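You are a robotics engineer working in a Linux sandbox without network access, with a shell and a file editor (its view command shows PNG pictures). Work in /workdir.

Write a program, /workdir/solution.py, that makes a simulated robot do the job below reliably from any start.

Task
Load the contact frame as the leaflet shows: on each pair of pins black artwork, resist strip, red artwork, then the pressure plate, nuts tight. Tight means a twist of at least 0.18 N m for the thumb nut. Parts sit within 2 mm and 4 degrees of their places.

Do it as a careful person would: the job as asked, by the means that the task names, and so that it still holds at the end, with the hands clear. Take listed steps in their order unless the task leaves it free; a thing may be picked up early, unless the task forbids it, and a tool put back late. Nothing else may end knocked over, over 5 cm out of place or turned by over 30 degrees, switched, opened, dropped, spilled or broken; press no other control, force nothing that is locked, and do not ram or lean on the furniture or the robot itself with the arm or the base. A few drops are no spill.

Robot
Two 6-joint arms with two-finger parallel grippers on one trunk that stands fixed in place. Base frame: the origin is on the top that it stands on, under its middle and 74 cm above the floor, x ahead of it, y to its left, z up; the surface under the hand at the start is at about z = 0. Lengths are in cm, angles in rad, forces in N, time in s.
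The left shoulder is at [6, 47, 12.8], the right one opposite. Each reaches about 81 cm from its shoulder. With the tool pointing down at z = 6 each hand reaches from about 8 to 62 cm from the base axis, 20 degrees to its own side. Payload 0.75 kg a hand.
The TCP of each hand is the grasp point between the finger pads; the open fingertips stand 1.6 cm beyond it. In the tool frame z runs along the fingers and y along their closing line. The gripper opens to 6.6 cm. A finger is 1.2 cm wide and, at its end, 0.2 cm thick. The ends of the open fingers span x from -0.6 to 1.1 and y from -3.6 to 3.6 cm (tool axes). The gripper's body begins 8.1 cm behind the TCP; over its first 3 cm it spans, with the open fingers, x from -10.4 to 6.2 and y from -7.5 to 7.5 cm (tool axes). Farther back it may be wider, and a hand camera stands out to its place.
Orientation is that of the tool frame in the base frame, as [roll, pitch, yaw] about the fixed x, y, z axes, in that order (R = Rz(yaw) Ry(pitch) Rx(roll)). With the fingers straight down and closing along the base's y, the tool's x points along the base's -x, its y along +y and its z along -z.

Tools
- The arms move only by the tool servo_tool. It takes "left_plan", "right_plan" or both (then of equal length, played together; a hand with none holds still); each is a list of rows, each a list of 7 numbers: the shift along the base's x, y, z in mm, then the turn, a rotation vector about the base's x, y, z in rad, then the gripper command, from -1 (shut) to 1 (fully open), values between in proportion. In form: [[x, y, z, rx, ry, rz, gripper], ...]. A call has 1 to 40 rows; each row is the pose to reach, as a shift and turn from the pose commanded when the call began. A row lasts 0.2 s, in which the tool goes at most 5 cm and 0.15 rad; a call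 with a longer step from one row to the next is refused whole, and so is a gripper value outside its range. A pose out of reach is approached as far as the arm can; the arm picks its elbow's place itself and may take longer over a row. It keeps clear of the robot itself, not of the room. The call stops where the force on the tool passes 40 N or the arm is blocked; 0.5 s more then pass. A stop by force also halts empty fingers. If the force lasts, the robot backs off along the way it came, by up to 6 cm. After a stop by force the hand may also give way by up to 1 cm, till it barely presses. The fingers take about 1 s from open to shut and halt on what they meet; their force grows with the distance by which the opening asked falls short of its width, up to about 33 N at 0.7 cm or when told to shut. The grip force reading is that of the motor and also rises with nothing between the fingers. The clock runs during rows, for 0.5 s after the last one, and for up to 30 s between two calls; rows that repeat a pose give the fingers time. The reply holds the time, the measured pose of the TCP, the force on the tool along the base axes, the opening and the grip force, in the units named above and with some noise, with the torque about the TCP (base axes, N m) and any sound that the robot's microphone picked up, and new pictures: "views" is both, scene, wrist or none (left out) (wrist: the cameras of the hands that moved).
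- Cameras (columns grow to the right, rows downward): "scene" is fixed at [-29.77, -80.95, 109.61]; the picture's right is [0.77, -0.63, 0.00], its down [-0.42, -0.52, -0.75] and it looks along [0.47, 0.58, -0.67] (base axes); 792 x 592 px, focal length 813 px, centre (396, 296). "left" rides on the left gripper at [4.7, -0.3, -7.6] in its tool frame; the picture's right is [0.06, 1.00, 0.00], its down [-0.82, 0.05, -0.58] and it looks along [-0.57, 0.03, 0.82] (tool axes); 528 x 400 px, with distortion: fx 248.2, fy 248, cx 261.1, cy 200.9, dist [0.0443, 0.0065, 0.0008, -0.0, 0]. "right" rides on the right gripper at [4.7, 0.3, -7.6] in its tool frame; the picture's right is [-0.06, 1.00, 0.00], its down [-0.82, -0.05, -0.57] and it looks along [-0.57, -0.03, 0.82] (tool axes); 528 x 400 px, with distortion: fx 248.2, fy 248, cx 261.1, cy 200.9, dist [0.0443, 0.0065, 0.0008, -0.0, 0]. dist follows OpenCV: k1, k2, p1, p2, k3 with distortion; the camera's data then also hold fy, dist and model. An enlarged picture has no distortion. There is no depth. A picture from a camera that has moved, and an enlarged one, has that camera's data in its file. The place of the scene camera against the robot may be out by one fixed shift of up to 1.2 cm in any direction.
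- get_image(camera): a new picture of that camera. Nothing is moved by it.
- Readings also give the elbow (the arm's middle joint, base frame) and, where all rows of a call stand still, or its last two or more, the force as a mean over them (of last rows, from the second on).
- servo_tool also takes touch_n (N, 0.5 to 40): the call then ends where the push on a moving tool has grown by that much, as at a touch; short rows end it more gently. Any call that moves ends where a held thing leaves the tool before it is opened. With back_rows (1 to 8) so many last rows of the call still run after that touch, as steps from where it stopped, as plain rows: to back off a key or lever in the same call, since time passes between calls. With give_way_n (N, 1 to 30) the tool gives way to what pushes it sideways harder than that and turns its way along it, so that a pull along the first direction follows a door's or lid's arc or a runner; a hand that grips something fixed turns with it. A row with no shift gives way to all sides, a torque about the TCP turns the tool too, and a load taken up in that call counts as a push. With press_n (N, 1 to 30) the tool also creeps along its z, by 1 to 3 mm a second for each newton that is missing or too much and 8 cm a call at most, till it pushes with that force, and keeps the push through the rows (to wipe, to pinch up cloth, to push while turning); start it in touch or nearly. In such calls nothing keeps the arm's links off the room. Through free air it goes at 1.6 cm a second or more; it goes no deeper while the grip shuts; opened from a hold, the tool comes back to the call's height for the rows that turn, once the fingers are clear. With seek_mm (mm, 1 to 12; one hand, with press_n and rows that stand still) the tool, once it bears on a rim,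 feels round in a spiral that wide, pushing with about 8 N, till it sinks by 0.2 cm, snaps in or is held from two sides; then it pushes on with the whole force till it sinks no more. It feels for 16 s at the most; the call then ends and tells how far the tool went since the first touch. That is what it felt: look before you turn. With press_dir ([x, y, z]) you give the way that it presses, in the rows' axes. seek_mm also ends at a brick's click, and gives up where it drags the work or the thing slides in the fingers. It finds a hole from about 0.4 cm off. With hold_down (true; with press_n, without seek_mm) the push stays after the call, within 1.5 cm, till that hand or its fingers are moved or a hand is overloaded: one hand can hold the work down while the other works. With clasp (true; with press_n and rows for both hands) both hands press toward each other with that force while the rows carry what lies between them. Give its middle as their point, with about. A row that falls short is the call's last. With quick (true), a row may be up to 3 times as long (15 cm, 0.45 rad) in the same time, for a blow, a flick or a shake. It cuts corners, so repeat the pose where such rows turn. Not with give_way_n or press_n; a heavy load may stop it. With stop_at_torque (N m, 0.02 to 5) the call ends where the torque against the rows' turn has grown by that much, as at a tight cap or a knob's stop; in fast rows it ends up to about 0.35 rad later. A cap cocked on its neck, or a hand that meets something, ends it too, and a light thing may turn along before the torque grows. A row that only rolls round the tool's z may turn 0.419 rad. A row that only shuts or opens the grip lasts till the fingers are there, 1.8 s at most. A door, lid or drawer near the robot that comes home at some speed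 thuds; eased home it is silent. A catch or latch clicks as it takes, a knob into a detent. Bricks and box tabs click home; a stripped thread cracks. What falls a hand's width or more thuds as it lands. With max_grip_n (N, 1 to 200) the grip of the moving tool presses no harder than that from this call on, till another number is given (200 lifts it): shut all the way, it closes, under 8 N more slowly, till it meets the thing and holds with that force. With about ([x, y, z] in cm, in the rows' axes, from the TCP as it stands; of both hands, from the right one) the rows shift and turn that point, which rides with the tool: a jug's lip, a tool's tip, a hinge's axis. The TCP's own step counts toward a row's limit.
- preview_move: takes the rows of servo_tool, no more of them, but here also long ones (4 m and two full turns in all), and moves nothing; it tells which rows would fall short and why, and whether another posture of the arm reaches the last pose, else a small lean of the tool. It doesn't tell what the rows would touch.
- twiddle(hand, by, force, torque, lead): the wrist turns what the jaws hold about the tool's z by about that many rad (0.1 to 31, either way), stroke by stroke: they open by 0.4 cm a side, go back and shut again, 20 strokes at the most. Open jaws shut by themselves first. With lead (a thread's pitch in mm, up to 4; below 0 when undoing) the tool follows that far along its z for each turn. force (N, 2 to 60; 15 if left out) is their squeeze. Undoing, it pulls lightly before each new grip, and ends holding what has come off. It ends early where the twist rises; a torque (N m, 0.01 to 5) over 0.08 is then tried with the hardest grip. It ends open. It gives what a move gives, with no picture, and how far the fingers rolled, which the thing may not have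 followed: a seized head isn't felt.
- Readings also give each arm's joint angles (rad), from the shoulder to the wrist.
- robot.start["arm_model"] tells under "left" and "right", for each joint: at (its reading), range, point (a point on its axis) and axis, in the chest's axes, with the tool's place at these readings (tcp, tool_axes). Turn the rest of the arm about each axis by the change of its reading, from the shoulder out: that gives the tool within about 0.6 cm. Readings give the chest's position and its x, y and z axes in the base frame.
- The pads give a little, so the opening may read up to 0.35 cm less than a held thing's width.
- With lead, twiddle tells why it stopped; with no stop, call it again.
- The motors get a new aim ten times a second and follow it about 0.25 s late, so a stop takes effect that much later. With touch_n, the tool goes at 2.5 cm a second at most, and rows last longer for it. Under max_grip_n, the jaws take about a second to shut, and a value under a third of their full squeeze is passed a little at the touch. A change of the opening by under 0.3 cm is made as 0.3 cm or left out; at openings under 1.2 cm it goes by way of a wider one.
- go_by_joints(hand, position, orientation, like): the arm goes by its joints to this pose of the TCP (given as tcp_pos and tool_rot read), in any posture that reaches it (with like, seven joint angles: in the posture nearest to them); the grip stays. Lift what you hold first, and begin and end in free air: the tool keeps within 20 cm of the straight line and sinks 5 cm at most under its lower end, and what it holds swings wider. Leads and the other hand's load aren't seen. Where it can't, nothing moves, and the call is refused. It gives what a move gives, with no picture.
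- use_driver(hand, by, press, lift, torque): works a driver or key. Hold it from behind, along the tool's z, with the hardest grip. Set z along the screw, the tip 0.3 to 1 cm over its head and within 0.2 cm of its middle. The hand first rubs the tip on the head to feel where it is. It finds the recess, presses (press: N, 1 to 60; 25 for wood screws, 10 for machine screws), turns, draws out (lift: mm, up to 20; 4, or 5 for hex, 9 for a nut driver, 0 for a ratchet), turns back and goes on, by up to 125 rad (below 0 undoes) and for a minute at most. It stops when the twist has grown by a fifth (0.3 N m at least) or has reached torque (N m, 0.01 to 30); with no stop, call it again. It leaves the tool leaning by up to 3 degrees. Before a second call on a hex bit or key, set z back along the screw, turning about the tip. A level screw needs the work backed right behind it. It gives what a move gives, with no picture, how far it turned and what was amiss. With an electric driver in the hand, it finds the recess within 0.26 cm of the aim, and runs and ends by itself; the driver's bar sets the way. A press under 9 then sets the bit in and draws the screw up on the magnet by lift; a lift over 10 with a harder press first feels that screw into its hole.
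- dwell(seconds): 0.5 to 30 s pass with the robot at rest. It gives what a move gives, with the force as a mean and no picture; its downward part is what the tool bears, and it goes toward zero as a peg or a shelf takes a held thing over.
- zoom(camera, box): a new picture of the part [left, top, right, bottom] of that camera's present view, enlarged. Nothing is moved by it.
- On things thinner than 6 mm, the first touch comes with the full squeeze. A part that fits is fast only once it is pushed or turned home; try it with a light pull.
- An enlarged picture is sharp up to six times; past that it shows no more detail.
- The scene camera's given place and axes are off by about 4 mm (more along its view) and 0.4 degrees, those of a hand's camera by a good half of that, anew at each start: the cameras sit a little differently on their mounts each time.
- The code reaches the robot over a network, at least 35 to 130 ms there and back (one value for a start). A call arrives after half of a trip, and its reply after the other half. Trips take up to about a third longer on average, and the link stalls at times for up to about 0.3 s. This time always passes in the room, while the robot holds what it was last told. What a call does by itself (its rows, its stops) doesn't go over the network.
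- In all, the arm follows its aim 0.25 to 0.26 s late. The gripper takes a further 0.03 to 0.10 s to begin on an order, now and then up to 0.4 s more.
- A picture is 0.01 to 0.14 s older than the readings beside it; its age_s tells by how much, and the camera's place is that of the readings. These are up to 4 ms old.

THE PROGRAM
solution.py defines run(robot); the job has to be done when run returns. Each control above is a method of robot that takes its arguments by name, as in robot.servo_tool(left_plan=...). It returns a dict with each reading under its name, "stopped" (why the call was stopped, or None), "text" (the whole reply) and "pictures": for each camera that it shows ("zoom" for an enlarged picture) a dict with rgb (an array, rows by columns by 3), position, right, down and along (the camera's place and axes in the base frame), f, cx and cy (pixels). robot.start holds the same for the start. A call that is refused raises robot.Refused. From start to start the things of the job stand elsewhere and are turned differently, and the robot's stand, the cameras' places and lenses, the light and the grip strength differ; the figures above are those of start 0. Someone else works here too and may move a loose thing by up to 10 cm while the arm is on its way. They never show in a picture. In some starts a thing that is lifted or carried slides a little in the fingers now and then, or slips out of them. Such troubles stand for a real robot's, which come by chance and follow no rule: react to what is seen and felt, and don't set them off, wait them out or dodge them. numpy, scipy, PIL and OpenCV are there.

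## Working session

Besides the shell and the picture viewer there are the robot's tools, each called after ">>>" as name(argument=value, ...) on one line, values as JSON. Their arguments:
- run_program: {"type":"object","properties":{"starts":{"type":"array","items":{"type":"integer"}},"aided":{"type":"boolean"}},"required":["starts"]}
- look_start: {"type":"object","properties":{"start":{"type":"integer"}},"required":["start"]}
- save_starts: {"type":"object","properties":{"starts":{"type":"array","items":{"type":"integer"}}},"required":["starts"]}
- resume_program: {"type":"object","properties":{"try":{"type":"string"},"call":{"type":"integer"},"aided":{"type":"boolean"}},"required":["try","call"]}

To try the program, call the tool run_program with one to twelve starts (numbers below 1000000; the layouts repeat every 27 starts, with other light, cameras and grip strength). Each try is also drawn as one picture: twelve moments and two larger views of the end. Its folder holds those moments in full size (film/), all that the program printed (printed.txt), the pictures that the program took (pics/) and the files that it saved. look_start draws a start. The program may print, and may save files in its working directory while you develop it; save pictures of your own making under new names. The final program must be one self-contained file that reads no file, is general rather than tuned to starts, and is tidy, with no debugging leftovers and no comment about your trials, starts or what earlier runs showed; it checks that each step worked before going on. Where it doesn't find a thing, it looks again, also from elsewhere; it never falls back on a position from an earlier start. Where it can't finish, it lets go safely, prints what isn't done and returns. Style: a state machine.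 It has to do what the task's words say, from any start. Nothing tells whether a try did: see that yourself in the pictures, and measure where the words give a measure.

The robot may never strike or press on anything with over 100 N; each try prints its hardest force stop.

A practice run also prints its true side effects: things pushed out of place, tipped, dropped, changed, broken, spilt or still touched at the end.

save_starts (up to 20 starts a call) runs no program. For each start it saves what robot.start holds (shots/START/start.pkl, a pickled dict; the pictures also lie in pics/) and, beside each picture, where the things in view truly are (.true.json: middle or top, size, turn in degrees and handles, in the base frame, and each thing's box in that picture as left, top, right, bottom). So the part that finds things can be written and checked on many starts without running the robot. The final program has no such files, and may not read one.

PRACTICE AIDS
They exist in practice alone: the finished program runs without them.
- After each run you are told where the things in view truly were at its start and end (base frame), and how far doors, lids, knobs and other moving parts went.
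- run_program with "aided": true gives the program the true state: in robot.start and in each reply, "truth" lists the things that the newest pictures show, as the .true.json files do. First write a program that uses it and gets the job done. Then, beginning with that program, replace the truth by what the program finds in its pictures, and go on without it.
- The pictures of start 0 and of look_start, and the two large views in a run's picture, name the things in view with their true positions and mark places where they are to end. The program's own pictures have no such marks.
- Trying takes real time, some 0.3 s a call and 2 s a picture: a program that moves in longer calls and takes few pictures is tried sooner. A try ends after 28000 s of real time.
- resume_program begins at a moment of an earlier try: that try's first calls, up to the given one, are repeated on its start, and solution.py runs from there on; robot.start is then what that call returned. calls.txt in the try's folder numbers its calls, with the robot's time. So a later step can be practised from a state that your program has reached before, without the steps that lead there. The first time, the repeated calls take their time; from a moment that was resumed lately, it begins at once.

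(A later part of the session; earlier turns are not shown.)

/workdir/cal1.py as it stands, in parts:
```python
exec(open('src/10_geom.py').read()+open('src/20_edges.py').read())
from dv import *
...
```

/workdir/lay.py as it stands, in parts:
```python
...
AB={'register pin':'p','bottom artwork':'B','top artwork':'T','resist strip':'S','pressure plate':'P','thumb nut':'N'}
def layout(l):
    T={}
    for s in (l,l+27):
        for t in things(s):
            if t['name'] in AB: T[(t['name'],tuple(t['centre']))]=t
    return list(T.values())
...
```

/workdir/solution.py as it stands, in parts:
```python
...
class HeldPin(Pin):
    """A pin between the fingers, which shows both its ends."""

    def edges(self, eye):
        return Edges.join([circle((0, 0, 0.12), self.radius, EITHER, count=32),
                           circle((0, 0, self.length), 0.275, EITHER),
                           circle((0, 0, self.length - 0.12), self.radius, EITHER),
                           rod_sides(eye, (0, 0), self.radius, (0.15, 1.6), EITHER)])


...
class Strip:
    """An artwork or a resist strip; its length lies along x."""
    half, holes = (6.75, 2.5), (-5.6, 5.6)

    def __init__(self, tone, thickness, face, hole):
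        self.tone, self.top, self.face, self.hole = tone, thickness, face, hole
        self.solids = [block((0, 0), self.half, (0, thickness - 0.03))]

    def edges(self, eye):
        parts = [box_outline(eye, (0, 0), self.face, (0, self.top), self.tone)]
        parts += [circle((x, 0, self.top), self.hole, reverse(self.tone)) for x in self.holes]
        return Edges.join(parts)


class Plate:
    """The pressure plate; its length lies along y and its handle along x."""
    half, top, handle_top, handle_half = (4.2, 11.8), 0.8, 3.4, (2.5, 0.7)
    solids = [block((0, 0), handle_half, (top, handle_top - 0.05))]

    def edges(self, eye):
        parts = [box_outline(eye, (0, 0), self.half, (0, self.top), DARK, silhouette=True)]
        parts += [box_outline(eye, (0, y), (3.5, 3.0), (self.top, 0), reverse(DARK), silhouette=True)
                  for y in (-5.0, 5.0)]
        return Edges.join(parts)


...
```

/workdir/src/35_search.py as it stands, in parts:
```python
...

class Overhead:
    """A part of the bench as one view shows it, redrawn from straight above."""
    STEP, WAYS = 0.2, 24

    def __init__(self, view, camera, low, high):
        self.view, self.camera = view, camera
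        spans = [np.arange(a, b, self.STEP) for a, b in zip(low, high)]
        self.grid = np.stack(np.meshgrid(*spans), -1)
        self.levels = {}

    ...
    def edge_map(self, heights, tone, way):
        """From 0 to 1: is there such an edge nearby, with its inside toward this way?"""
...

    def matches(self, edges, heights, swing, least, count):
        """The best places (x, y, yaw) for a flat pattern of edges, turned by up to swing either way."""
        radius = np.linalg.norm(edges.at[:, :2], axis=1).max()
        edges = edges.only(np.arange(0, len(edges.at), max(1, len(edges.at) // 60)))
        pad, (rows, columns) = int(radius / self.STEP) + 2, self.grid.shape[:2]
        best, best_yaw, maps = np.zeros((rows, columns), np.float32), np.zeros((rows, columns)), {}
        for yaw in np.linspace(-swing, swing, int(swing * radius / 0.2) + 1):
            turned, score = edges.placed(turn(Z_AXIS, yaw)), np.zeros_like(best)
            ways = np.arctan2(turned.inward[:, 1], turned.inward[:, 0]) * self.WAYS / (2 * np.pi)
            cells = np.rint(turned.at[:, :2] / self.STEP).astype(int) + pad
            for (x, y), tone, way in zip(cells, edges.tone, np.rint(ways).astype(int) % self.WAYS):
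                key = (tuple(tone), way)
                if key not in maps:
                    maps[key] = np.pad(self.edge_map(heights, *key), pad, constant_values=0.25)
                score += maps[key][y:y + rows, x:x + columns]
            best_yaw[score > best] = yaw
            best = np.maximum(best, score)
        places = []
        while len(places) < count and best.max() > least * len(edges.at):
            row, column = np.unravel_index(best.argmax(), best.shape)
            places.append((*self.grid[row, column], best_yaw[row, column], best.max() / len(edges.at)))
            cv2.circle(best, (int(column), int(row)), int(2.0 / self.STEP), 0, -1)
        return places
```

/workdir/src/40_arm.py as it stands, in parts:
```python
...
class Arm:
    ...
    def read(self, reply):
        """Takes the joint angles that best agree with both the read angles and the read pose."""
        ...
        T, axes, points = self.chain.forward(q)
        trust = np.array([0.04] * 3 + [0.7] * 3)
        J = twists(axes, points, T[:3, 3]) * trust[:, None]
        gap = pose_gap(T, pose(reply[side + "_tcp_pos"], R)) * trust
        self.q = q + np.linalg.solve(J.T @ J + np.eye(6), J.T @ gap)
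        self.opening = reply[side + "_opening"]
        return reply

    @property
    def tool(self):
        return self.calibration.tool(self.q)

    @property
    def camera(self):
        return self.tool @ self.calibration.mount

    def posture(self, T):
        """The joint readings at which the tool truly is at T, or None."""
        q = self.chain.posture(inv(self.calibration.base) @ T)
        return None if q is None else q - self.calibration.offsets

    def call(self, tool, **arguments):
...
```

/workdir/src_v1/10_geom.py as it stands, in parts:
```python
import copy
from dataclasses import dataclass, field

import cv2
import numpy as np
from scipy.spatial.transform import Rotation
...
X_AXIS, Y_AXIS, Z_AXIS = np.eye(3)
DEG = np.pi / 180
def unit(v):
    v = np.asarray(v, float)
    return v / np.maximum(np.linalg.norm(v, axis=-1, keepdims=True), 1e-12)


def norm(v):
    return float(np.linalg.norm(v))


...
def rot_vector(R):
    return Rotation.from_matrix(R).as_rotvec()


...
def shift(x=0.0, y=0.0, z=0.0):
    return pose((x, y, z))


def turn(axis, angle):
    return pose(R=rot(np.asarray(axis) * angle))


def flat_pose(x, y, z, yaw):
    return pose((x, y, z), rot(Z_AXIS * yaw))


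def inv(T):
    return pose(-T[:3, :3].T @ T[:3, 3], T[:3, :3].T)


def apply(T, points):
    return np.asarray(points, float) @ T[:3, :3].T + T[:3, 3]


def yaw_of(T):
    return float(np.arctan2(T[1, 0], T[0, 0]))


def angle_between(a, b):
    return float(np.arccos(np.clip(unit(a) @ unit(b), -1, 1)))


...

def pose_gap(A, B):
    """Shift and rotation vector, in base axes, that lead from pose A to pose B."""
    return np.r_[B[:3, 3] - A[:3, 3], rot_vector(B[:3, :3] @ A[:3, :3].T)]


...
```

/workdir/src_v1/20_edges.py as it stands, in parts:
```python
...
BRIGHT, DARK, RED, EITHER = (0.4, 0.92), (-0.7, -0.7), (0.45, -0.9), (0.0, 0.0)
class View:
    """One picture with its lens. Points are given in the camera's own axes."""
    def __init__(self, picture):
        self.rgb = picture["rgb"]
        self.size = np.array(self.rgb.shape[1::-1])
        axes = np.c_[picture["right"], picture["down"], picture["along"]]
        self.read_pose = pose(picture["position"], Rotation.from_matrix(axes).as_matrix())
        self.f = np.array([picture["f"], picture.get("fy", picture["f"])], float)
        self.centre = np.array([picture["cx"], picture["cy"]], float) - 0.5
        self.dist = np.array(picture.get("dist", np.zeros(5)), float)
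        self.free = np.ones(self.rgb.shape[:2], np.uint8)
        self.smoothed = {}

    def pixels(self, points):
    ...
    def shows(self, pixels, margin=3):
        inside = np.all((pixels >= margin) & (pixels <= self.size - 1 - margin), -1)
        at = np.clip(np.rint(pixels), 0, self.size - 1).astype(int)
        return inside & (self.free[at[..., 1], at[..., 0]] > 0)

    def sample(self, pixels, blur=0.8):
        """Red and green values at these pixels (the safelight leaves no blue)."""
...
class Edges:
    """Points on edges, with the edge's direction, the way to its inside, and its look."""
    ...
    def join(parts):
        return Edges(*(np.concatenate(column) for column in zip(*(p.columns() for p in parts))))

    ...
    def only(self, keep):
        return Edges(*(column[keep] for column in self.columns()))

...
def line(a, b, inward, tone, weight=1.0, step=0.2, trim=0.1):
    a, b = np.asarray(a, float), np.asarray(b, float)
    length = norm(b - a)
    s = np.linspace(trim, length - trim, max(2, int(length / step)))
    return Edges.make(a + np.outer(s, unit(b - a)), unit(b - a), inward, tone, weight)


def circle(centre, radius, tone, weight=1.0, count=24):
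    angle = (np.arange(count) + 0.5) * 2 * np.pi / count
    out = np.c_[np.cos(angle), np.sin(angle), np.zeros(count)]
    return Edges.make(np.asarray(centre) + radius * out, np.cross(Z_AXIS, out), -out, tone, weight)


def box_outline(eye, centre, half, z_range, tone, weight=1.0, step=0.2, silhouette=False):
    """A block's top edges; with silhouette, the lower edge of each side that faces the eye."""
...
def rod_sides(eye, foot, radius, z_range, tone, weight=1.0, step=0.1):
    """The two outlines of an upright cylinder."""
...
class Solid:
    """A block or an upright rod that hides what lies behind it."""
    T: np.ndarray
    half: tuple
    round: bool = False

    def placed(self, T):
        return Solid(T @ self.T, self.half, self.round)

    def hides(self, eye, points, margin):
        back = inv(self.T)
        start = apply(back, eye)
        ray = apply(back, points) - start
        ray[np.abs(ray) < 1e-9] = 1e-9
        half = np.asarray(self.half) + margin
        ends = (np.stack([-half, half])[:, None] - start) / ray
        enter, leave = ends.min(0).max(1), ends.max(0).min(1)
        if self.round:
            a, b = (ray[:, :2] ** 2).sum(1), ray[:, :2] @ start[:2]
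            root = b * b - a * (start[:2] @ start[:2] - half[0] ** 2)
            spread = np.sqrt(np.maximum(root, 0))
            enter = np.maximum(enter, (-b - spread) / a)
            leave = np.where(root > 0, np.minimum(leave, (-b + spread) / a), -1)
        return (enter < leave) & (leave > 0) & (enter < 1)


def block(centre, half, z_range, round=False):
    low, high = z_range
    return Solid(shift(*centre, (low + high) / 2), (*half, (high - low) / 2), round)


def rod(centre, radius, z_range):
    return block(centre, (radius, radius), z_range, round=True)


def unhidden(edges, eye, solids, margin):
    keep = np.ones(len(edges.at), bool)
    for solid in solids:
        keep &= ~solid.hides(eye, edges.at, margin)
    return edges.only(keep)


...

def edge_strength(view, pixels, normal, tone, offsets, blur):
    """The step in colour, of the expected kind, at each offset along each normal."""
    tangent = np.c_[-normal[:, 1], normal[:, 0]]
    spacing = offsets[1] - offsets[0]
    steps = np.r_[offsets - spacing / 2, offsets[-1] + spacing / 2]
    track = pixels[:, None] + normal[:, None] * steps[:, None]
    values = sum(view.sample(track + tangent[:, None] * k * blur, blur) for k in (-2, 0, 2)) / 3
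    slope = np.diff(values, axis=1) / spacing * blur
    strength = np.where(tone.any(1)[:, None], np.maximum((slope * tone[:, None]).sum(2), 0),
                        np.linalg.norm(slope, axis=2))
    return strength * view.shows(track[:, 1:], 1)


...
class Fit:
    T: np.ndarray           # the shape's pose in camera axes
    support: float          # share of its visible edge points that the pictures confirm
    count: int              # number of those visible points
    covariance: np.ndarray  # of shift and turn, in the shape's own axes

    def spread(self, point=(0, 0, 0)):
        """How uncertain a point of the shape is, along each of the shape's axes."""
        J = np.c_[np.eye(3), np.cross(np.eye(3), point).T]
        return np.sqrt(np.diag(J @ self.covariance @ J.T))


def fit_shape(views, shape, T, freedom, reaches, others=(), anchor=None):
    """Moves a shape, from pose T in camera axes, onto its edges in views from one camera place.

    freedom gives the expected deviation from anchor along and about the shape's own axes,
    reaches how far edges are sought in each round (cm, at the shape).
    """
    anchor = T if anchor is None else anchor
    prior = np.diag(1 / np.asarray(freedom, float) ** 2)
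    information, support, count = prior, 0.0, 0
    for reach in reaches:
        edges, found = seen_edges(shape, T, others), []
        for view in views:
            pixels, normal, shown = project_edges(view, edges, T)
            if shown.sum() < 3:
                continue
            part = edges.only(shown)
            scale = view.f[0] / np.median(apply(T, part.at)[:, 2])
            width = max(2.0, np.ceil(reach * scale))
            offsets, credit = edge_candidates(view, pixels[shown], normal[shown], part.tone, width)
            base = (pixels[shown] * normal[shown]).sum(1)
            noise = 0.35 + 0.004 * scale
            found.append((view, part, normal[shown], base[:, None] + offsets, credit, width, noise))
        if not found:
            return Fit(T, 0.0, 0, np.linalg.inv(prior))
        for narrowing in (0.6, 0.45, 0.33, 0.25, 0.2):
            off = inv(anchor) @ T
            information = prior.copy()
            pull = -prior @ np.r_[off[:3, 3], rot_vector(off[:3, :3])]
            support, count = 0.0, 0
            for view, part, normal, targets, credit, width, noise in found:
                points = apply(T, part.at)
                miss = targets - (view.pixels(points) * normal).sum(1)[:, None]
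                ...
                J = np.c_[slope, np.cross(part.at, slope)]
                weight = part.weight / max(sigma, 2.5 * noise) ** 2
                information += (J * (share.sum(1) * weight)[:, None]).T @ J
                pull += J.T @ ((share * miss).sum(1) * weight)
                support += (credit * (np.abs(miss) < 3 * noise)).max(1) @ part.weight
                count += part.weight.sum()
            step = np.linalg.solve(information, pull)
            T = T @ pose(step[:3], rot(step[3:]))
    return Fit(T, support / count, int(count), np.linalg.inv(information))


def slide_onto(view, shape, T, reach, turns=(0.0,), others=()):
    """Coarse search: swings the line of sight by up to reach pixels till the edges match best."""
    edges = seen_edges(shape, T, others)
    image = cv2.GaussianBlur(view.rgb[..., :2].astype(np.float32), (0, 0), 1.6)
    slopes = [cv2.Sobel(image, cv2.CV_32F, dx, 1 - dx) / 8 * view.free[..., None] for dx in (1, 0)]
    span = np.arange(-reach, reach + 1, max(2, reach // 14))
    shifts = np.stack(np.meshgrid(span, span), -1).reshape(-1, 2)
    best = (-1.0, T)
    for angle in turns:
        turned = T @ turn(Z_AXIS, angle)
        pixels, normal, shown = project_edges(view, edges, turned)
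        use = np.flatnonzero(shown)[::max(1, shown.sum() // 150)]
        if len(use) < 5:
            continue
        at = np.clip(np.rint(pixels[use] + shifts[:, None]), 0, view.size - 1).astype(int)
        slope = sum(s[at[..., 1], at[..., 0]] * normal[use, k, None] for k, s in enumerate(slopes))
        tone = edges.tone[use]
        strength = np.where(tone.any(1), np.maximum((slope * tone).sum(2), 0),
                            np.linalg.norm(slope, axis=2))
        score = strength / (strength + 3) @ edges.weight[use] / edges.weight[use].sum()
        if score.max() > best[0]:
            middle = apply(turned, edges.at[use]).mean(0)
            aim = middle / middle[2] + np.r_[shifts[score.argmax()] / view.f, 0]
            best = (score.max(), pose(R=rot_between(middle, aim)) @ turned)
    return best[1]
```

View /workdir/runs/038_start18/film.png

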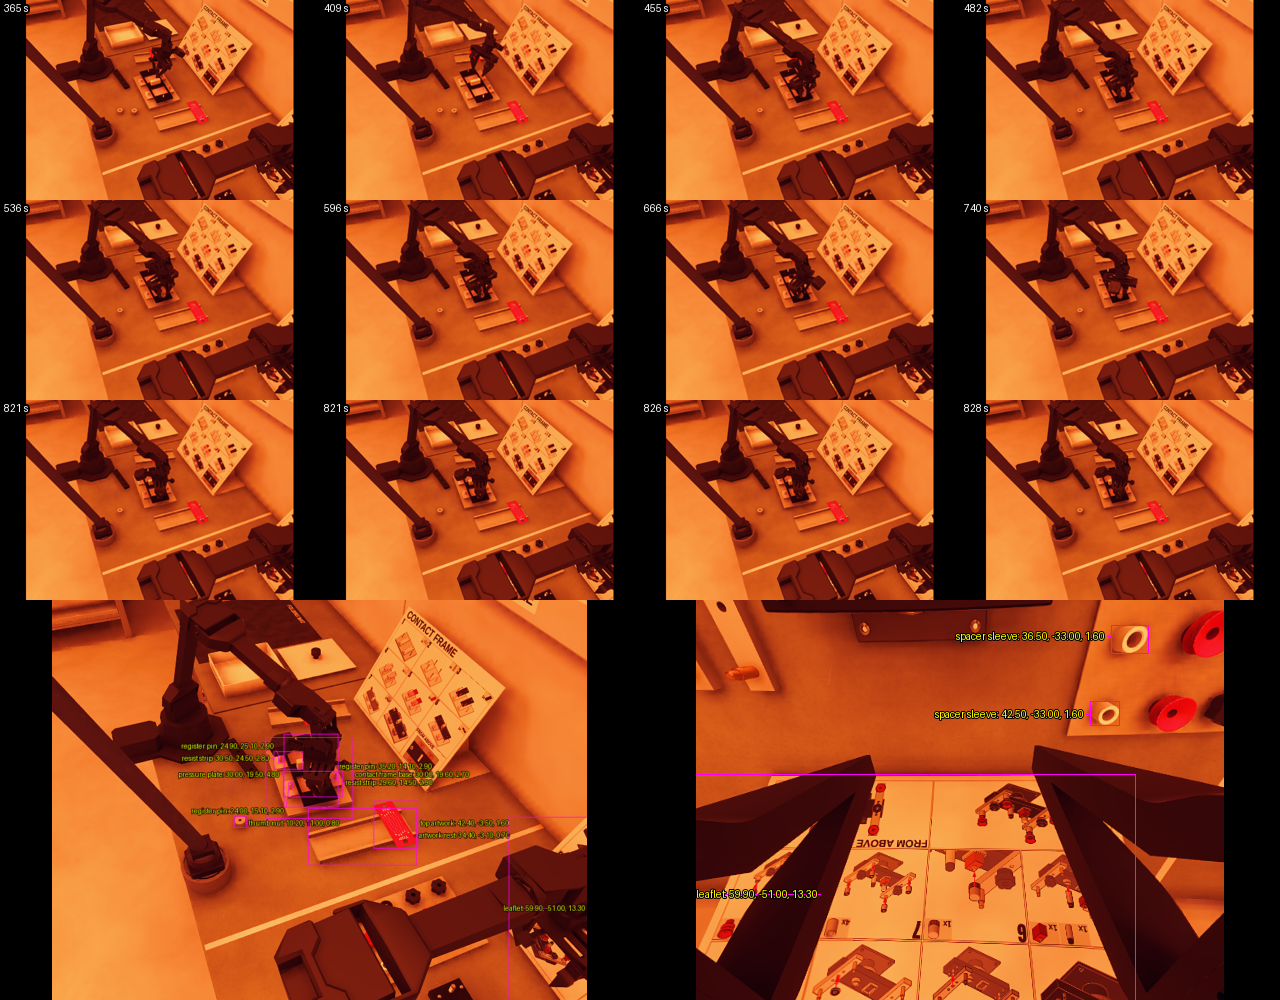

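```bash
cd /workdir; cp -r src src_v2; python3 - <<'E'
s=open('src/10_geom.py').read()
s=s.replace("from dataclasses import dataclass, field\n","from dataclasses import dataclass\nfrom enum import Enum, auto\nfrom itertools import product\n")
a=s.index('def angle_between'); b=s.index('def pose_gap')
s=s[:a]+'''def tilt_of(T):
    return float(np.arccos(np.clip(T[2, 2], -1, 1)))


'''+s[b:]
open('src/10_geom.py','w').write(s)

s=open('src/20_edges.py').read()
s=s[:s.index('def slide_onto')].rstrip()+'\n'
s=s.replace("        self.smoothed = {}\n","        self.blockers = []\n        self.smoothed = {}\n")
s=s.replace('''    """A block or an upright rod that hides what lies behind it."""''','''    """A block or an upright rod, which hides what lies behind it and is in the hand's way."""''')
s=s.replace('''    def hides(self, eye, points, margin):''','''    def distance(self, points):
        local = np.abs(apply(inv(self.T), points))
        if self.round:
            local[:, 0], local[:, 1] = np.hypot(local[:, 0], local[:, 1]), 0
        beyond = local - self.half
        return np.linalg.norm(np.maximum(beyond, 0), axis=1) + np.minimum(beyond.max(1), 0)

    def hides(self, eye, points, margin):''')
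a=s.index('def unhidden'); b=s.index('def edge_strength')
s=s[:a]+'''def in_sight(eye, points, solids, margin):
    return ~np.any([np.zeros(len(points))] + [solid.hides(eye, points, margin) for solid in solids], 0)


def seen_edges(shape, eye):
    """The edges of a shape that it does not itself hide from eye (in its own axes)."""
    edges = shape.edges(eye)
    return edges.only(in_sight(eye, edges.at, shape.solids, -0.02))


def project_edges(view, edges, T):
    """Pixel and inward pixel normal of each edge point, and whether the picture shows it."""
    placed = edges.placed(T)
    pixels = view.pixels(placed.at)
    tangent = unit(view.pixels(placed.at + 0.01 * placed.along) - pixels)
    normal = np.c_[-tangent[:, 1], tangent[:, 0]]
    inward = view.pixels(placed.at + 0.01 * placed.inward) - pixels
    normal *= np.where((normal * inward).sum(1) < 0, -1, 1)[:, None]
    clear = in_sight(np.zeros(3), placed.at, view.blockers, 0.12)
    return pixels, normal, clear & view.shows(pixels) & (placed.at[:, 2] > 1)


'''+s[b:]
s=s.replace('''    support: float          # share of its visible edge points that the pictures confirm
    count: int              # number of those visible points
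''','''    shown: float            # share of its edges that lie in the pictures
    support: float          # share of those that the pictures confirm
''')
s=s.replace('''    def spread(self, point=(0, 0, 0)):
        """How uncertain a point of the shape is, along each of the shape's axes."""
        J = np.c_[np.eye(3), np.cross(np.eye(3), point).T]
        return np.sqrt(np.diag(J @ self.covariance @ J.T))
''','''    @property
    def spread(self):
        """How uncertain the shape's place is, across the line of sight."""
        across = np.cross(np.eye(3), unit(inv(self.T)[:3, 3]))
        return float(np.sqrt(np.trace(across @ self.covariance[:3, :3] @ across.T)))
''')
s=s.replace("def fit_shape(views, shape, T, freedom, reaches, others=(), anchor=None):","def fit_shape(views, shape, T, freedom, reach):")
s=s.replace('''    freedom gives the expected deviation from anchor along and about the shape's own axes,
    reaches how far edges are sought in each round (cm, at the shape).
    """
    anchor = T if anchor is None else anchor
    prior = np.diag(1 / np.asarray(freedom, float) ** 2)
    information, support, count = prior, 0.0, 0
    for reach in reaches:
        edges, found = seen_edges(shape, T, others), []
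''','''    freedom gives the expected deviation along and about the shape's own axes,
    reach how far edges are sought at first (cm, at the shape).
    """
    anchor, prior = T, np.diag(1 / np.asarray(freedom, float) ** 2)
    for reach in np.geomspace(reach, 0.07, round(1.6 * np.log(reach / 0.07)) + 1):
        edges, found = seen_edges(shape, inv(T)[:3, 3]), []
''')
s=s.replace("return Fit(T, 0.0, 0, np.linalg.inv(prior))","return Fit(T, 0.0, 0.0, np.linalg.inv(prior))")
s=s.replace("    return Fit(T, support / count, int(count), np.linalg.inv(information))","    return Fit(T, count / edges.weight.sum() / len(views), support / count, np.linalg.inv(information))")
open('src/20_edges.py','w').write(s)
E
rm src/50_kinds.py
cat > src/30_shapes.py <<'E'
# ---------------------------------------------------------------------------
# The things' shapes. Each has its origin in the middle of its underside.
# ---------------------------------------------------------------------------


def reverse(tone):
    return -np.asarray(tone)


class Pin:
    radius, length = 0.397, 3.4

    def __init__(self, sunk=0.0):
        self.sunk = sunk
        self.solids = [rod((0, 0), self.radius, (sunk, self.length - 0.12))]

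    def edges(self, eye):
        top = circle((0, 0, self.length), 0.275, EITHER, count=12)
        rim = circle((0, 0, self.length - 0.12), self.radius, EITHER, count=16)
        sides = rod_sides(eye, (0, 0), self.radius, (self.sunk + 0.1, self.length - 0.2), EITHER)
        return Edges.join([top, rim, sides])


class HeldPin(Pin):
    """A pin between the fingers, which shows both its ends."""

    def edges(self, eye):
        return Edges.join([circle((0, 0, 0.12), self.radius, EITHER, count=32),
                           circle((0, 0, self.length), 0.275, EITHER),
                           circle((0, 0, self.length - 0.12), self.radius, EITHER),
                           rod_sides(eye, (0, 0), self.radius, (0.15, 1.6), EITHER)])


class Holder:
    half, top = (7.8, 1.4), 1.4
    sockets = [(x, 0.0, 0.4) for x in (-6.0, -2.0, 2.0, 6.0)]
    solids = [block((0, 0), half, (0, top))]

    def edges(self, eye):
        return box_outline(eye, (0, 0), self.half, (0, self.top), DARK, silhouette=True)


class Frame:
    half, base, top, stud_top = (7.98, 11.98), 1.135, 2.4, 5.4
    beds, studs = (-5.0, 5.0), (-10.0, 10.0)
    sockets = [(x, y, 1.2) for y in (-5.0, 5.0) for x in (-5.6, 5.6)]
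    body = ([block((0, 0), half, (0, base))] + [block((0, y), (6.9, 1.9), (1.2, 2.4)) for y in beds]
            + [rod((0, y), 0.3, (1.2, 5.34)) for y in studs])

    def __init__(self, seats=()):
        self.seats = seats

    @property
    def solids(self):
        return self.body + [solid.placed(shift(*seat.at))
                            for seat in self.seats if seat.filled for solid in seat.shape.solids]

    def edges(self, eye):
        parts = [box_outline(eye, (0, 0), self.half, (0, self.base), BRIGHT, 0.4, 0.3)]
        parts += [box_outline(eye, (0, y), (6.9, 1.9), (0, self.top), BRIGHT) for y in self.beds]
        parts += [rod_sides(eye, (0, y), 0.3, (1.5, 5.3), EITHER, 0.5) for y in self.studs]
        for seat in self.seats[:len(self.sockets)]:
            parts.append(seat.shape.edges(eye - seat.at).placed(shift(*seat.at)) if seat.filled
                         else circle((*seat.at[:2], self.top), 0.4, DARK))
        return Edges.join(parts)


class Strip:
    """An artwork or a resist strip; its length lies along x."""
    half, holes = (6.75, 2.5), (-5.6, 5.6)

    def __init__(self, tone, thickness, face, hole):
        self.tone, self.top, self.face, self.hole = tone, thickness, face, hole
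        self.solids = [block((0, 0), self.half, (0, thickness))]

    def edges(self, eye):
        parts = [box_outline(eye, (0, 0), self.face, (0, self.top), self.tone)]
        parts += [circle((x, 0, self.top), self.hole, reverse(self.tone)) for x in self.holes]
        return Edges.join(parts)


class Berth:
    """The stretch of the two rails on which one strip lies."""
    top = 1.4
    solids = [block((x, 0), (0.55, 4.0), (0, 1.4)) for x in (-3.6, 3.6)]


class Plate:
    """The pressure plate; its length lies along y and its handle along x."""
    half, top, handle_top = (4.2, 11.8), 0.8, 3.4
    solids = ([block((0, y), (4.2, half), (0, 0.8)) for y, half in ((-9.9, 1.9), (0, 2.0), (9.9, 1.9))]
              + [block((x, 0), (0.35, 11.8), (0, 0.8)) for x in (-3.85, 3.85)]
              + [block((0, 0), (2.5, 0.7), (top, handle_top))])

    def edges(self, eye):
        parts = [box_outline(eye, (0, 0), self.half, (0, self.top), DARK, silhouette=True)]
        parts += [box_outline(eye, (0, y), (3.5, 3.0), (self.top, 0), reverse(DARK), silhouette=True)
                  for y in (-5.0, 5.0)]
        return Edges.join(parts)


class Nut:
    radius, top, pitch = 1.28, 1.6, 0.1
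    solids = [rod((0, 0), radius, (0, top - 0.05))]

    def edges(self, eye):
        return Edges.join([circle((0, 0, self.top), 1.26, EITHER, count=48),
                           circle((0, 0, self.top), 0.335, DARK)])


class Leaflet:
    """The board that leans back along x, with its origin in the middle of its lower edge."""
    face = shift(z=0.3) @ turn(Y_AXIS, 30 * DEG)
    solids = [block((0.3, 0), (0.3, 21.0), (0, 29.7)).placed(face)]

    def edges(self, eye):
        parts = [line((0, -21, 0), (0, 21, 0), Z_AXIS, BRIGHT, step=0.5)]
        parts += [line((0, y, 0), (0, y, 15), -y * Y_AXIS / 21, BRIGHT, step=0.3) for y in (-21, 21)]
        return Edges.join(parts).placed(self.face)
E
cat > src/33_kinds.py <<'E'
# ---------------------------------------------------------------------------
# The kinds of thing, how each is found and taken, and where it goes on the frame
# ---------------------------------------------------------------------------

TWO_WAYS = (0.0, np.pi)
ANY_WAY = tuple(np.arange(24) * np.pi / 12)
FULL_OPENING = 6.6


@dataclass(eq=False)
class Kind:
    name: str
    shape: object
    size: float                 # from its middle to its farthest edge
    colour: tuple = None
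    levels: tuple = ()          # heights above the bench at which its edges are sought
    swing: float = np.pi / 2    # how far it is turned either way in that search
    rests: tuple = (0.0,)       # heights at which it may lie, the likeliest first
    play: tuple = (1, 1, 1, 0.06, 0.06, 0.3)    # how far off it may be at a first look
    height: float = 0.0
    marks: tuple = ((0, 0, 0),)     # the points that have to meet their holes, pins or studs
    turns: tuple = TWO_WAYS     # turns about its upright that leave it the same
    holds: tuple = ()           # ways to take it, best first: cm off its middle, degrees of lean
    tips: float = 0.0           # height on the part to which the fingertips go
    width: float = 0.0          # what the fingers close on
    opening: float = FULL_OPENING
    force: float = 200.0

    @property
    def round(self):
        return self.turns is ANY_WAY


def strip_kind(name, colour, shape):
    return Kind(name, shape, 7.2, colour, levels=(1.0,), rests=(Berth.top, 0.0), height=shape.top,
                marks=tuple((x, 0, 0) for x in shape.holes), tips=-0.3, width=5.0, force=15.0,
                holds=((2, 20), (2, 30), (-2, 20), (-2, 30), (-5.2, 30), (-5.2, 36)))


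BLACK = strip_kind("black artwork", DARK, Strip(DARK, 0.3, (6.7, 2.45), 0.55))
RESIST = strip_kind("resist strip", BRIGHT, Strip(EITHER, 0.2, (6.75, 2.5), 0.45))
RED_FILM = strip_kind("red artwork", RED, Strip(RED, 0.3, (6.7, 2.45), 0.55))
PIN = Kind("register pin", Pin(1.0), Pin.radius, rests=(Holder.sockets[0][2],),
           play=(1, 1, 0.05, 0.005, 0.005, 0.3), height=Pin.length, turns=ANY_WAY,
           holds=((0, 12), (0, 22), (0, 0)), tips=1.6, width=0.8, opening=2.8)
PLATE = Kind("pressure plate", Plate(), 12.5, DARK, levels=(0.0, Plate.top), height=Plate.handle_top,
             marks=tuple((0, y, 0) for y in Frame.studs),
             holds=((0, 15), (0, 25), (0, 0)), tips=1.3, width=1.4, opening=4.0)
NUT = Kind("thumb nut", Nut(), Nut.radius, BRIGHT, levels=(Nut.top,), swing=0.0,
           play=(1, 1, 1, 0.02, 0.02, 0.3), height=Nut.top, turns=ANY_WAY,
           holds=((0.1, 0), (0.1, 15), (0.1, 28)), tips=0.35, width=2.55, opening=4.8, force=20.0)
FRAME = Kind("contact frame", Frame(), 14.4, BRIGHT, levels=(Frame.base, Frame.top))
HOLDER = Kind("pin holder", Holder(), 7.9, DARK, levels=(0.0, Holder.top))
LEAFLET = Kind("leaflet", Leaflet(), 21.0, BRIGHT, levels=(0.3,), swing=0.5, play=(1, 3, 0.1, 0.01, 0.01, 0.3))
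BERTH = Kind("strip rack", Berth(), 5.0)


@dataclass(eq=False)
class Thing:
    kind: Kind
    T: np.ndarray
    shape: object = None
    spread: float = 0.0     # how uncertain its place was when it was found

    def __post_init__(self):
        self.shape = self.shape or self.kind.shape

    @property
    def at(self):
        return self.T[:3, 3]

    @property
    def solids(self):
        return [solid.placed(self.T) for solid in self.shape.solids]


@dataclass(eq=False)
class Seat:
    """A part's place in the frame's axes."""
    kind: Kind
    at: tuple
    entry: float    # how far above that place it first meets its hole, pins or studs
    let_go: float   # how far above that place the fingers open
    filled: bool = False

    def __post_init__(self):
        self.shape = Pin(self.entry) if self.kind is PIN else self.kind.shape


def seats_in_order():
    pin_top, level = Frame.sockets[0][2] + Pin.length, Frame.top
    seats = [Seat(PIN, at, Frame.top - at[2], 0.15) for at in Frame.sockets]
    for kind in (BLACK, RESIST, RED_FILM):
        seats += [Seat(kind, (0, y, level), pin_top - level, 0.7) for y in Frame.beds]
        level += kind.height
    seats.append(Seat(PLATE, (0, 0, level), Frame.stud_top - level, 0.0))
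    level += Plate.top
    return seats + [Seat(NUT, (0, y, level), Frame.stud_top - level, 0.6) for y in Frame.studs]
E
python3 - <<'E'
s=open('/workdir/src/35_search.py').read()
a=s.index('    def matches')
s=s[:a].replace('''class Overhead:''','''def colour_of(view, shape, T):
    """Whether the picture is dark, red or bright just inside a shape's outline."""
    edges = seen_edges(shape, inv(T)[:3, 3])
    edges = edges.only((edges.tone == edges.tone[0]).all(1))
    pixels = view.pixels(apply(T, edges.at + 0.45 * edges.inward))
    red, green = np.median(view.sample(pixels[None])[0, project_edges(view, edges, T)[2]], axis=0)
    if red < 0.62 * np.percentile(view.rgb[::4, ::4, 0], 90):
        return DARK
    return RED if green < 0.42 * red else BRIGHT


def confirms(view, fit, thing, shown=0.3):
    """Whether a fit, with at least this share of the edges in view, has found the thing."""
    colour = thing.kind.colour
    return (fit.shown > shown and fit.support > 0.7
            and (colour is None or colour_of(view, thing.shape, fit.T) is colour))


def at_rest(kind, camera, fit):
    """The pose that a fit gives, laid flat along the line of sight where that agrees with it."""
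    T, eye = camera @ fit.T, camera[:3, 3]
    top = apply(T, (0, 0, kind.height))
    doubt = norm(top - eye) if kind.holds else np.inf
    for rest in kind.rests:
        if abs(T[2, 3] - rest) < 0.03 * doubt and tilt_of(T) < 0.004 * doubt:
            top = eye + (top - eye) * (eye[2] - rest - kind.height) / (eye[2] - top[2])
            return flat_pose(*top[:2], rest, yaw_of(T))
    return T


class Overhead:''').replace('''    def __init__(self, view, camera, low, high):
        self.view, self.camera = view, camera
        spans = [np.arange(a, b, self.STEP) for a, b in zip(low, high)]
''','''    def __init__(self, view, camera, middle, half):
        self.view, self.camera = view, camera
        spans = [np.arange(centre - half, centre + half, self.STEP) for centre in middle[:2]]
''')+'''    def matches(self, like):
        """The poses at which the level edges of a thing like this match best."""
        kind, edges = like.kind, seen_edges(like.shape, 1000 * Z_AXIS)
        level = np.flatnonzero(np.abs(edges.along[:, 2]) < 0.1)
        edges = edges.only(level[::max(1, len(level) // 60)])
        pad, (rows, columns) = int(kind.size / self.STEP) + 2, self.grid.shape[:2]
        best, best_yaw, maps = np.zeros((rows, columns), np.float32), np.zeros((rows, columns)), {}
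        for yaw in yaw_of(like.T) + np.linspace(-kind.swing, kind.swing, int(5 * kind.swing * kind.size) + 1):
            turned, score = edges.placed(turn(Z_AXIS, yaw)), np.zeros_like(best)
            ways = np.arctan2(turned.inward[:, 1], turned.inward[:, 0]) * self.WAYS / (2 * np.pi)
            cells = np.rint(turned.at[:, :2] / self.STEP).astype(int) + pad
            for (x, y), tone, way in zip(cells, edges.tone, np.rint(ways).astype(int) % self.WAYS):
                key = (tuple(tone), way)
                if key not in maps:
                    maps[key] = np.pad(self.edge_map(kind.levels, *key), pad, constant_values=0.25)
                score += maps[key][y:y + rows, x:x + columns]
            best_yaw[score > best] = yaw
            best = np.maximum(best, score)
        for _ in range(8):
            row, column = np.unravel_index(best.argmax(), best.shape)
            if best[row, column] > 0.5 * len(edges.at):
                yield flat_pose(*self.grid[row, column], np.mean(kind.rests), best_yaw[row, column])
            cv2.circle(best, (int(column), int(row)), int(2.0 / self.STEP), 0, -1)

    def find(self, like, shown=0.72):
        """The fits of the things like this one that the view shows, the best first."""
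        kind, fits = like.kind, []
        for T in self.matches(like):
            fit = fit_shape([self.view], like.shape, inv(self.camera) @ T, kind.play, max(0.6, 0.25 * kind.size - 3))
            if fit.support > 0.78 and fit.spread < 0.5 and confirms(self.view, fit, like, shown):
                fits.append(fit)
        fits.sort(key=lambda fit: -fit.support)
        return [fit for k, fit in enumerate(fits)
                if all(norm(np.cross(fit.T[:3, 3], unit(other.T[:3, 3]))) > 0.5 * kind.size + 1 for other in fits[:k])]

    def things(self, kind):
        """All things of a kind that the view shows. Pins are sought in the sockets of their holder."""
        if kind is not PIN:
            return [Thing(kind, at_rest(kind, self.camera, fit), spread=fit.spread)
                    for fit in self.find(Thing(kind, np.eye(4)))]
        found = []
        for holder in self.things(HOLDER):
            pins = [Thing(PIN, holder.T @ shift(*at), spread=holder.spread) for at in Holder.sockets]
            fits = [fit_shape([self.view], pin.shape, inv(self.camera) @ pin.T, 0.15 * np.array(PIN.play), 0.3)
                    for pin in pins]
            pins = [pin for pin, fit in zip(pins, fits) if confirms(self.view, fit, pin, 0.7)]
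            found += [holder] + pins if pins else []
        return found
'''
open('/workdir/src/35_search.py','w').write(s)
E
sed -i '/^FULL_OPENING/d' src/40_arm.py
cat > devlib.py <<'E'
# ---- development helpers (not in the final program)
import pickle, time
np.set_printoptions(suppress=True,linewidth=200,precision=2)
def draw(view,shape,T,im=None,col=(0,255,0),k=1):
    if im is None:
        im=view.rgb[:,:,::-1].copy(); im[...,0]=np.where(view.free>0,im[...,0],90)
        im=cv2.resize(im,None,fx=k,fy=k,interpolation=cv2.INTER_CUBIC)
    e=seen_edges(shape,inv(T)[:3,3]); px,n,sh=project_edges(view,e,T)
    for u in px[sh]: cv2.circle(im,tuple(np.rint(((u+.5)*k-.5)*16).astype(int)),10,col,-1,cv2.LINE_AA,4)
    return im
NSAVE=[0]
def save(im,tag):
    NSAVE[0]+=1; cv2.imwrite(f'd{NSAVE[0]:03d}_{tag}.jpg',im,[cv2.IMWRITE_JPEG_QUALITY,88])
def show(T): return '%s %s'%(T[:3,3],rot_vector(T[:3,:3])/DEG)
def extra(r): return [l for l in r['text'].split('\n') if l and not l.startswith(('left_','right_','chest','t:','left joints allow','right joints allow','truth'))]
E
cat > s6.py <<'E'
from lib import *
import sys,time
from lay import layout,AB
KK={'B':BLACK,'S':RESIST,'T':RED_FILM,'P':PLATE,'N':NUT,'p':PIN,'L':LEAFLET,'F':FRAME}
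def test(s,v,C,off,tag):
    L=layout(s%27); tr={k:[t['centre'][:2] for t in L if AB[t['name']]==k] for k in 'BTSPNp'}; tr['F']=[(31,19)]; tr['L']=[(55,19)]
    t0=time.time(); O=Overhead(v,C,(31,19),40); o='%2d %3s '%(s,tag)
    for k,kind in KK.items():
        for t in O.things(kind):
            if t.kind is HOLDER: continue
            good=min(norm(t.at[:2]-off-x) for x in tr[k])<(12 if k=='L' else 3.5 if tag=='s' else 1.2)
            o+=k if good else ' !%s%s '%(k,t.at.round(0))
            if k=='L': o+='(%.0f,%.0f)'%(*t.at[:2],)
            if k in'BST' and t.at[2]!=1.4: o+='z%.1f'%t.at[2]
    print(o,'%.1fs'%(time.time()-t0),flush=True)
if sys.argv[1]=='h':
  for s in (5,20,22):
    W,rec=pickle.load(open(f'runs/039_start{s}/survey.pkl','rb'))
    for a,C,d in rec[1:]:
        v=View.__new__(View); v.__dict__.update(d,smoothed={},blockers=[]); test(s,v,C,W[:2,3]-(31,19),a)
else:
  for s in eval(sys.argv[1]):
    st=pickle.load(open(f'shots/{s}/start.pkl','rb')); v=View(st['pictures']['scene']); test(s,v,v.read_pose,np.zeros(2),'s')
E
python3 s6.py h > v/h.txt & python3 s6.py 'range(0,27)'; wait; cat v/h.txt
```

```text
 0   s BBSS !S[31. 23.  1.]  !S[31. 13.  1.] TTPNNppppL(54,17)F 2.0s
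 1   s BBSS !S[31. 24.  1.]  !S[31. 14.  1.] TTPNNppppL(53,22)F 1.9s
 2   s BBSS !S[30. 23.  1.]  !S[30. 13.  1.] TTPNNppppL(54,17)F 2.0s
 3   s BBS !S[32. 14.  1.]  !S[32. 24.  1.] STTPNNppppL(55,16)F 2.1s
 4   s BBSS !S[32. 15.  1.]  !S[32. 25.  1.] TTPNNppppL(55,13)F 2.1s
 5   s BSSPNNppppL(53,9)F 2.1s
 6   s BBSS !S[30. 25.  1.]  !S[30. 15.  1.] TTPNN !N[42. -1.  0.]  !N[41. -8.  0.]  !N[31. 45.  0.] ppppL(54,25)F 2.1s
 7   s BBSS !S[32. 24.  1.]  !S[32. 14.  1.] TTPNNpppp !p[62. 17.  0.] L(57,19)F 2.1s
 8   s BBS !S[31. 24.  1.] TTNN !N[41. 38.  0.] ppppL(55,11) 2.1s
 9   s B !S[31. 25.  1.] STNNpppp !p[63. 30.  0.]  2.1s
10   s BBSS !S[32. 14.  1.]  !S[32. 24.  1.] TTPNN !N[69. 40.  0.] ppppL(55,19)F 2.3s
11   s BBSS !S[32. 25.  1.]  !S[32. 15.  1.] TTPNNppppL(56,23)F 2.3s
12   s BS !S[32. 14.  1.]  !S[32. 24.  1.] TTNNppppF 2.2s
13   s BS !S[31. 14.  1.]  !S[31. 24.  1.] STNN !N[66. 12.  0.] ppppF 2.2s
14   s BBSS !S[31. 13.  1.]  !S[31. 24.  1.] TTPNNppppL(54,19)F 2.1s
15   s BBSS !S[32. 26.  1.]  !S[32. 15.  1.] TTPNNppppF 2.1s
16   s BBSS !S[32. 15.  1.]  !S[32. 25.  1.] TTPNNppppL(55,19)F 2.1s
17   s BBSS !S[31. 26.  1.] TNNppppL(63,14) 2.2s
18   s BBSS !S[32. 25.  1.]  !S[32. 14.  1.] TTPNNppppL(56,24)F 2.2s
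19   s BBSTTNNppppL(64,25) 2.1s
20   s BBSS !S[30. 24.  1.]  !S[30. 14.  1.] TTPNNppppL(54,15)F 2.2s
21   s BBSS !S[31. 25.  1.]  !S[31. 15.  1.] TTPNNppppL(54,15)F 2.2s
22   s BBS !S[31. 23.  1.] S !S[31. 13.  1.] TTPNNL(55,24)F 2.2s
23   s BBSS !S[32. 24.  1.]  !S[32. 14.  1.] TPNN !N[35. 41.  0.] ppppL(56,14)F 2.2s
24   s BBSS !S[31. 24.  1.]  !S[31. 14.  1.] TTPNNppppL(54,19)F 2.2s
25   s BS !S[32. 24.  1.]  !S[32. 14.  1.] TNNppppF 2.2s
26   s BB !S[32. 24.  1.] S !S[31. 14.  1.] STTPNNpppp !p[60. 15.  0.] L(55,16)F 2.2s
 5   0 P 1.8s
 5  60 BTTP !N[40. 36.  0.]  !N[62. 11.  0.]  1.9s
 5 120  !S[30. 24.  2.] z2.2 !S[31. 13.  1.] PppppF 2.0s
 5 240 BSTN 1.8s
 5 300 BSTN !N[66. 18.  0.]  2.0s
20   0 BP !N[64. -1.  0.] L(54,15) !L[67.  2.  0.] (67,2) 1.9s
20  60 STP 2.0s
20 120  !S[30. 24.  2.] z2.0 !S[31. 13.  1.] PppppF 2.2s
20 240 BSN 1.8s
20 300 BST 2.0s
22   0 P !N[69. 33.  0.]  1.8s
22  60 SPN !N[64. 12.  0.] L(55,24) 2.0s
22 120  !S[30. 23.  2.] z2.2 !S[31. 12.  1.] PppppF 2.0s
22 240 N 1.6s
22 300 BSTN 1.9s
```

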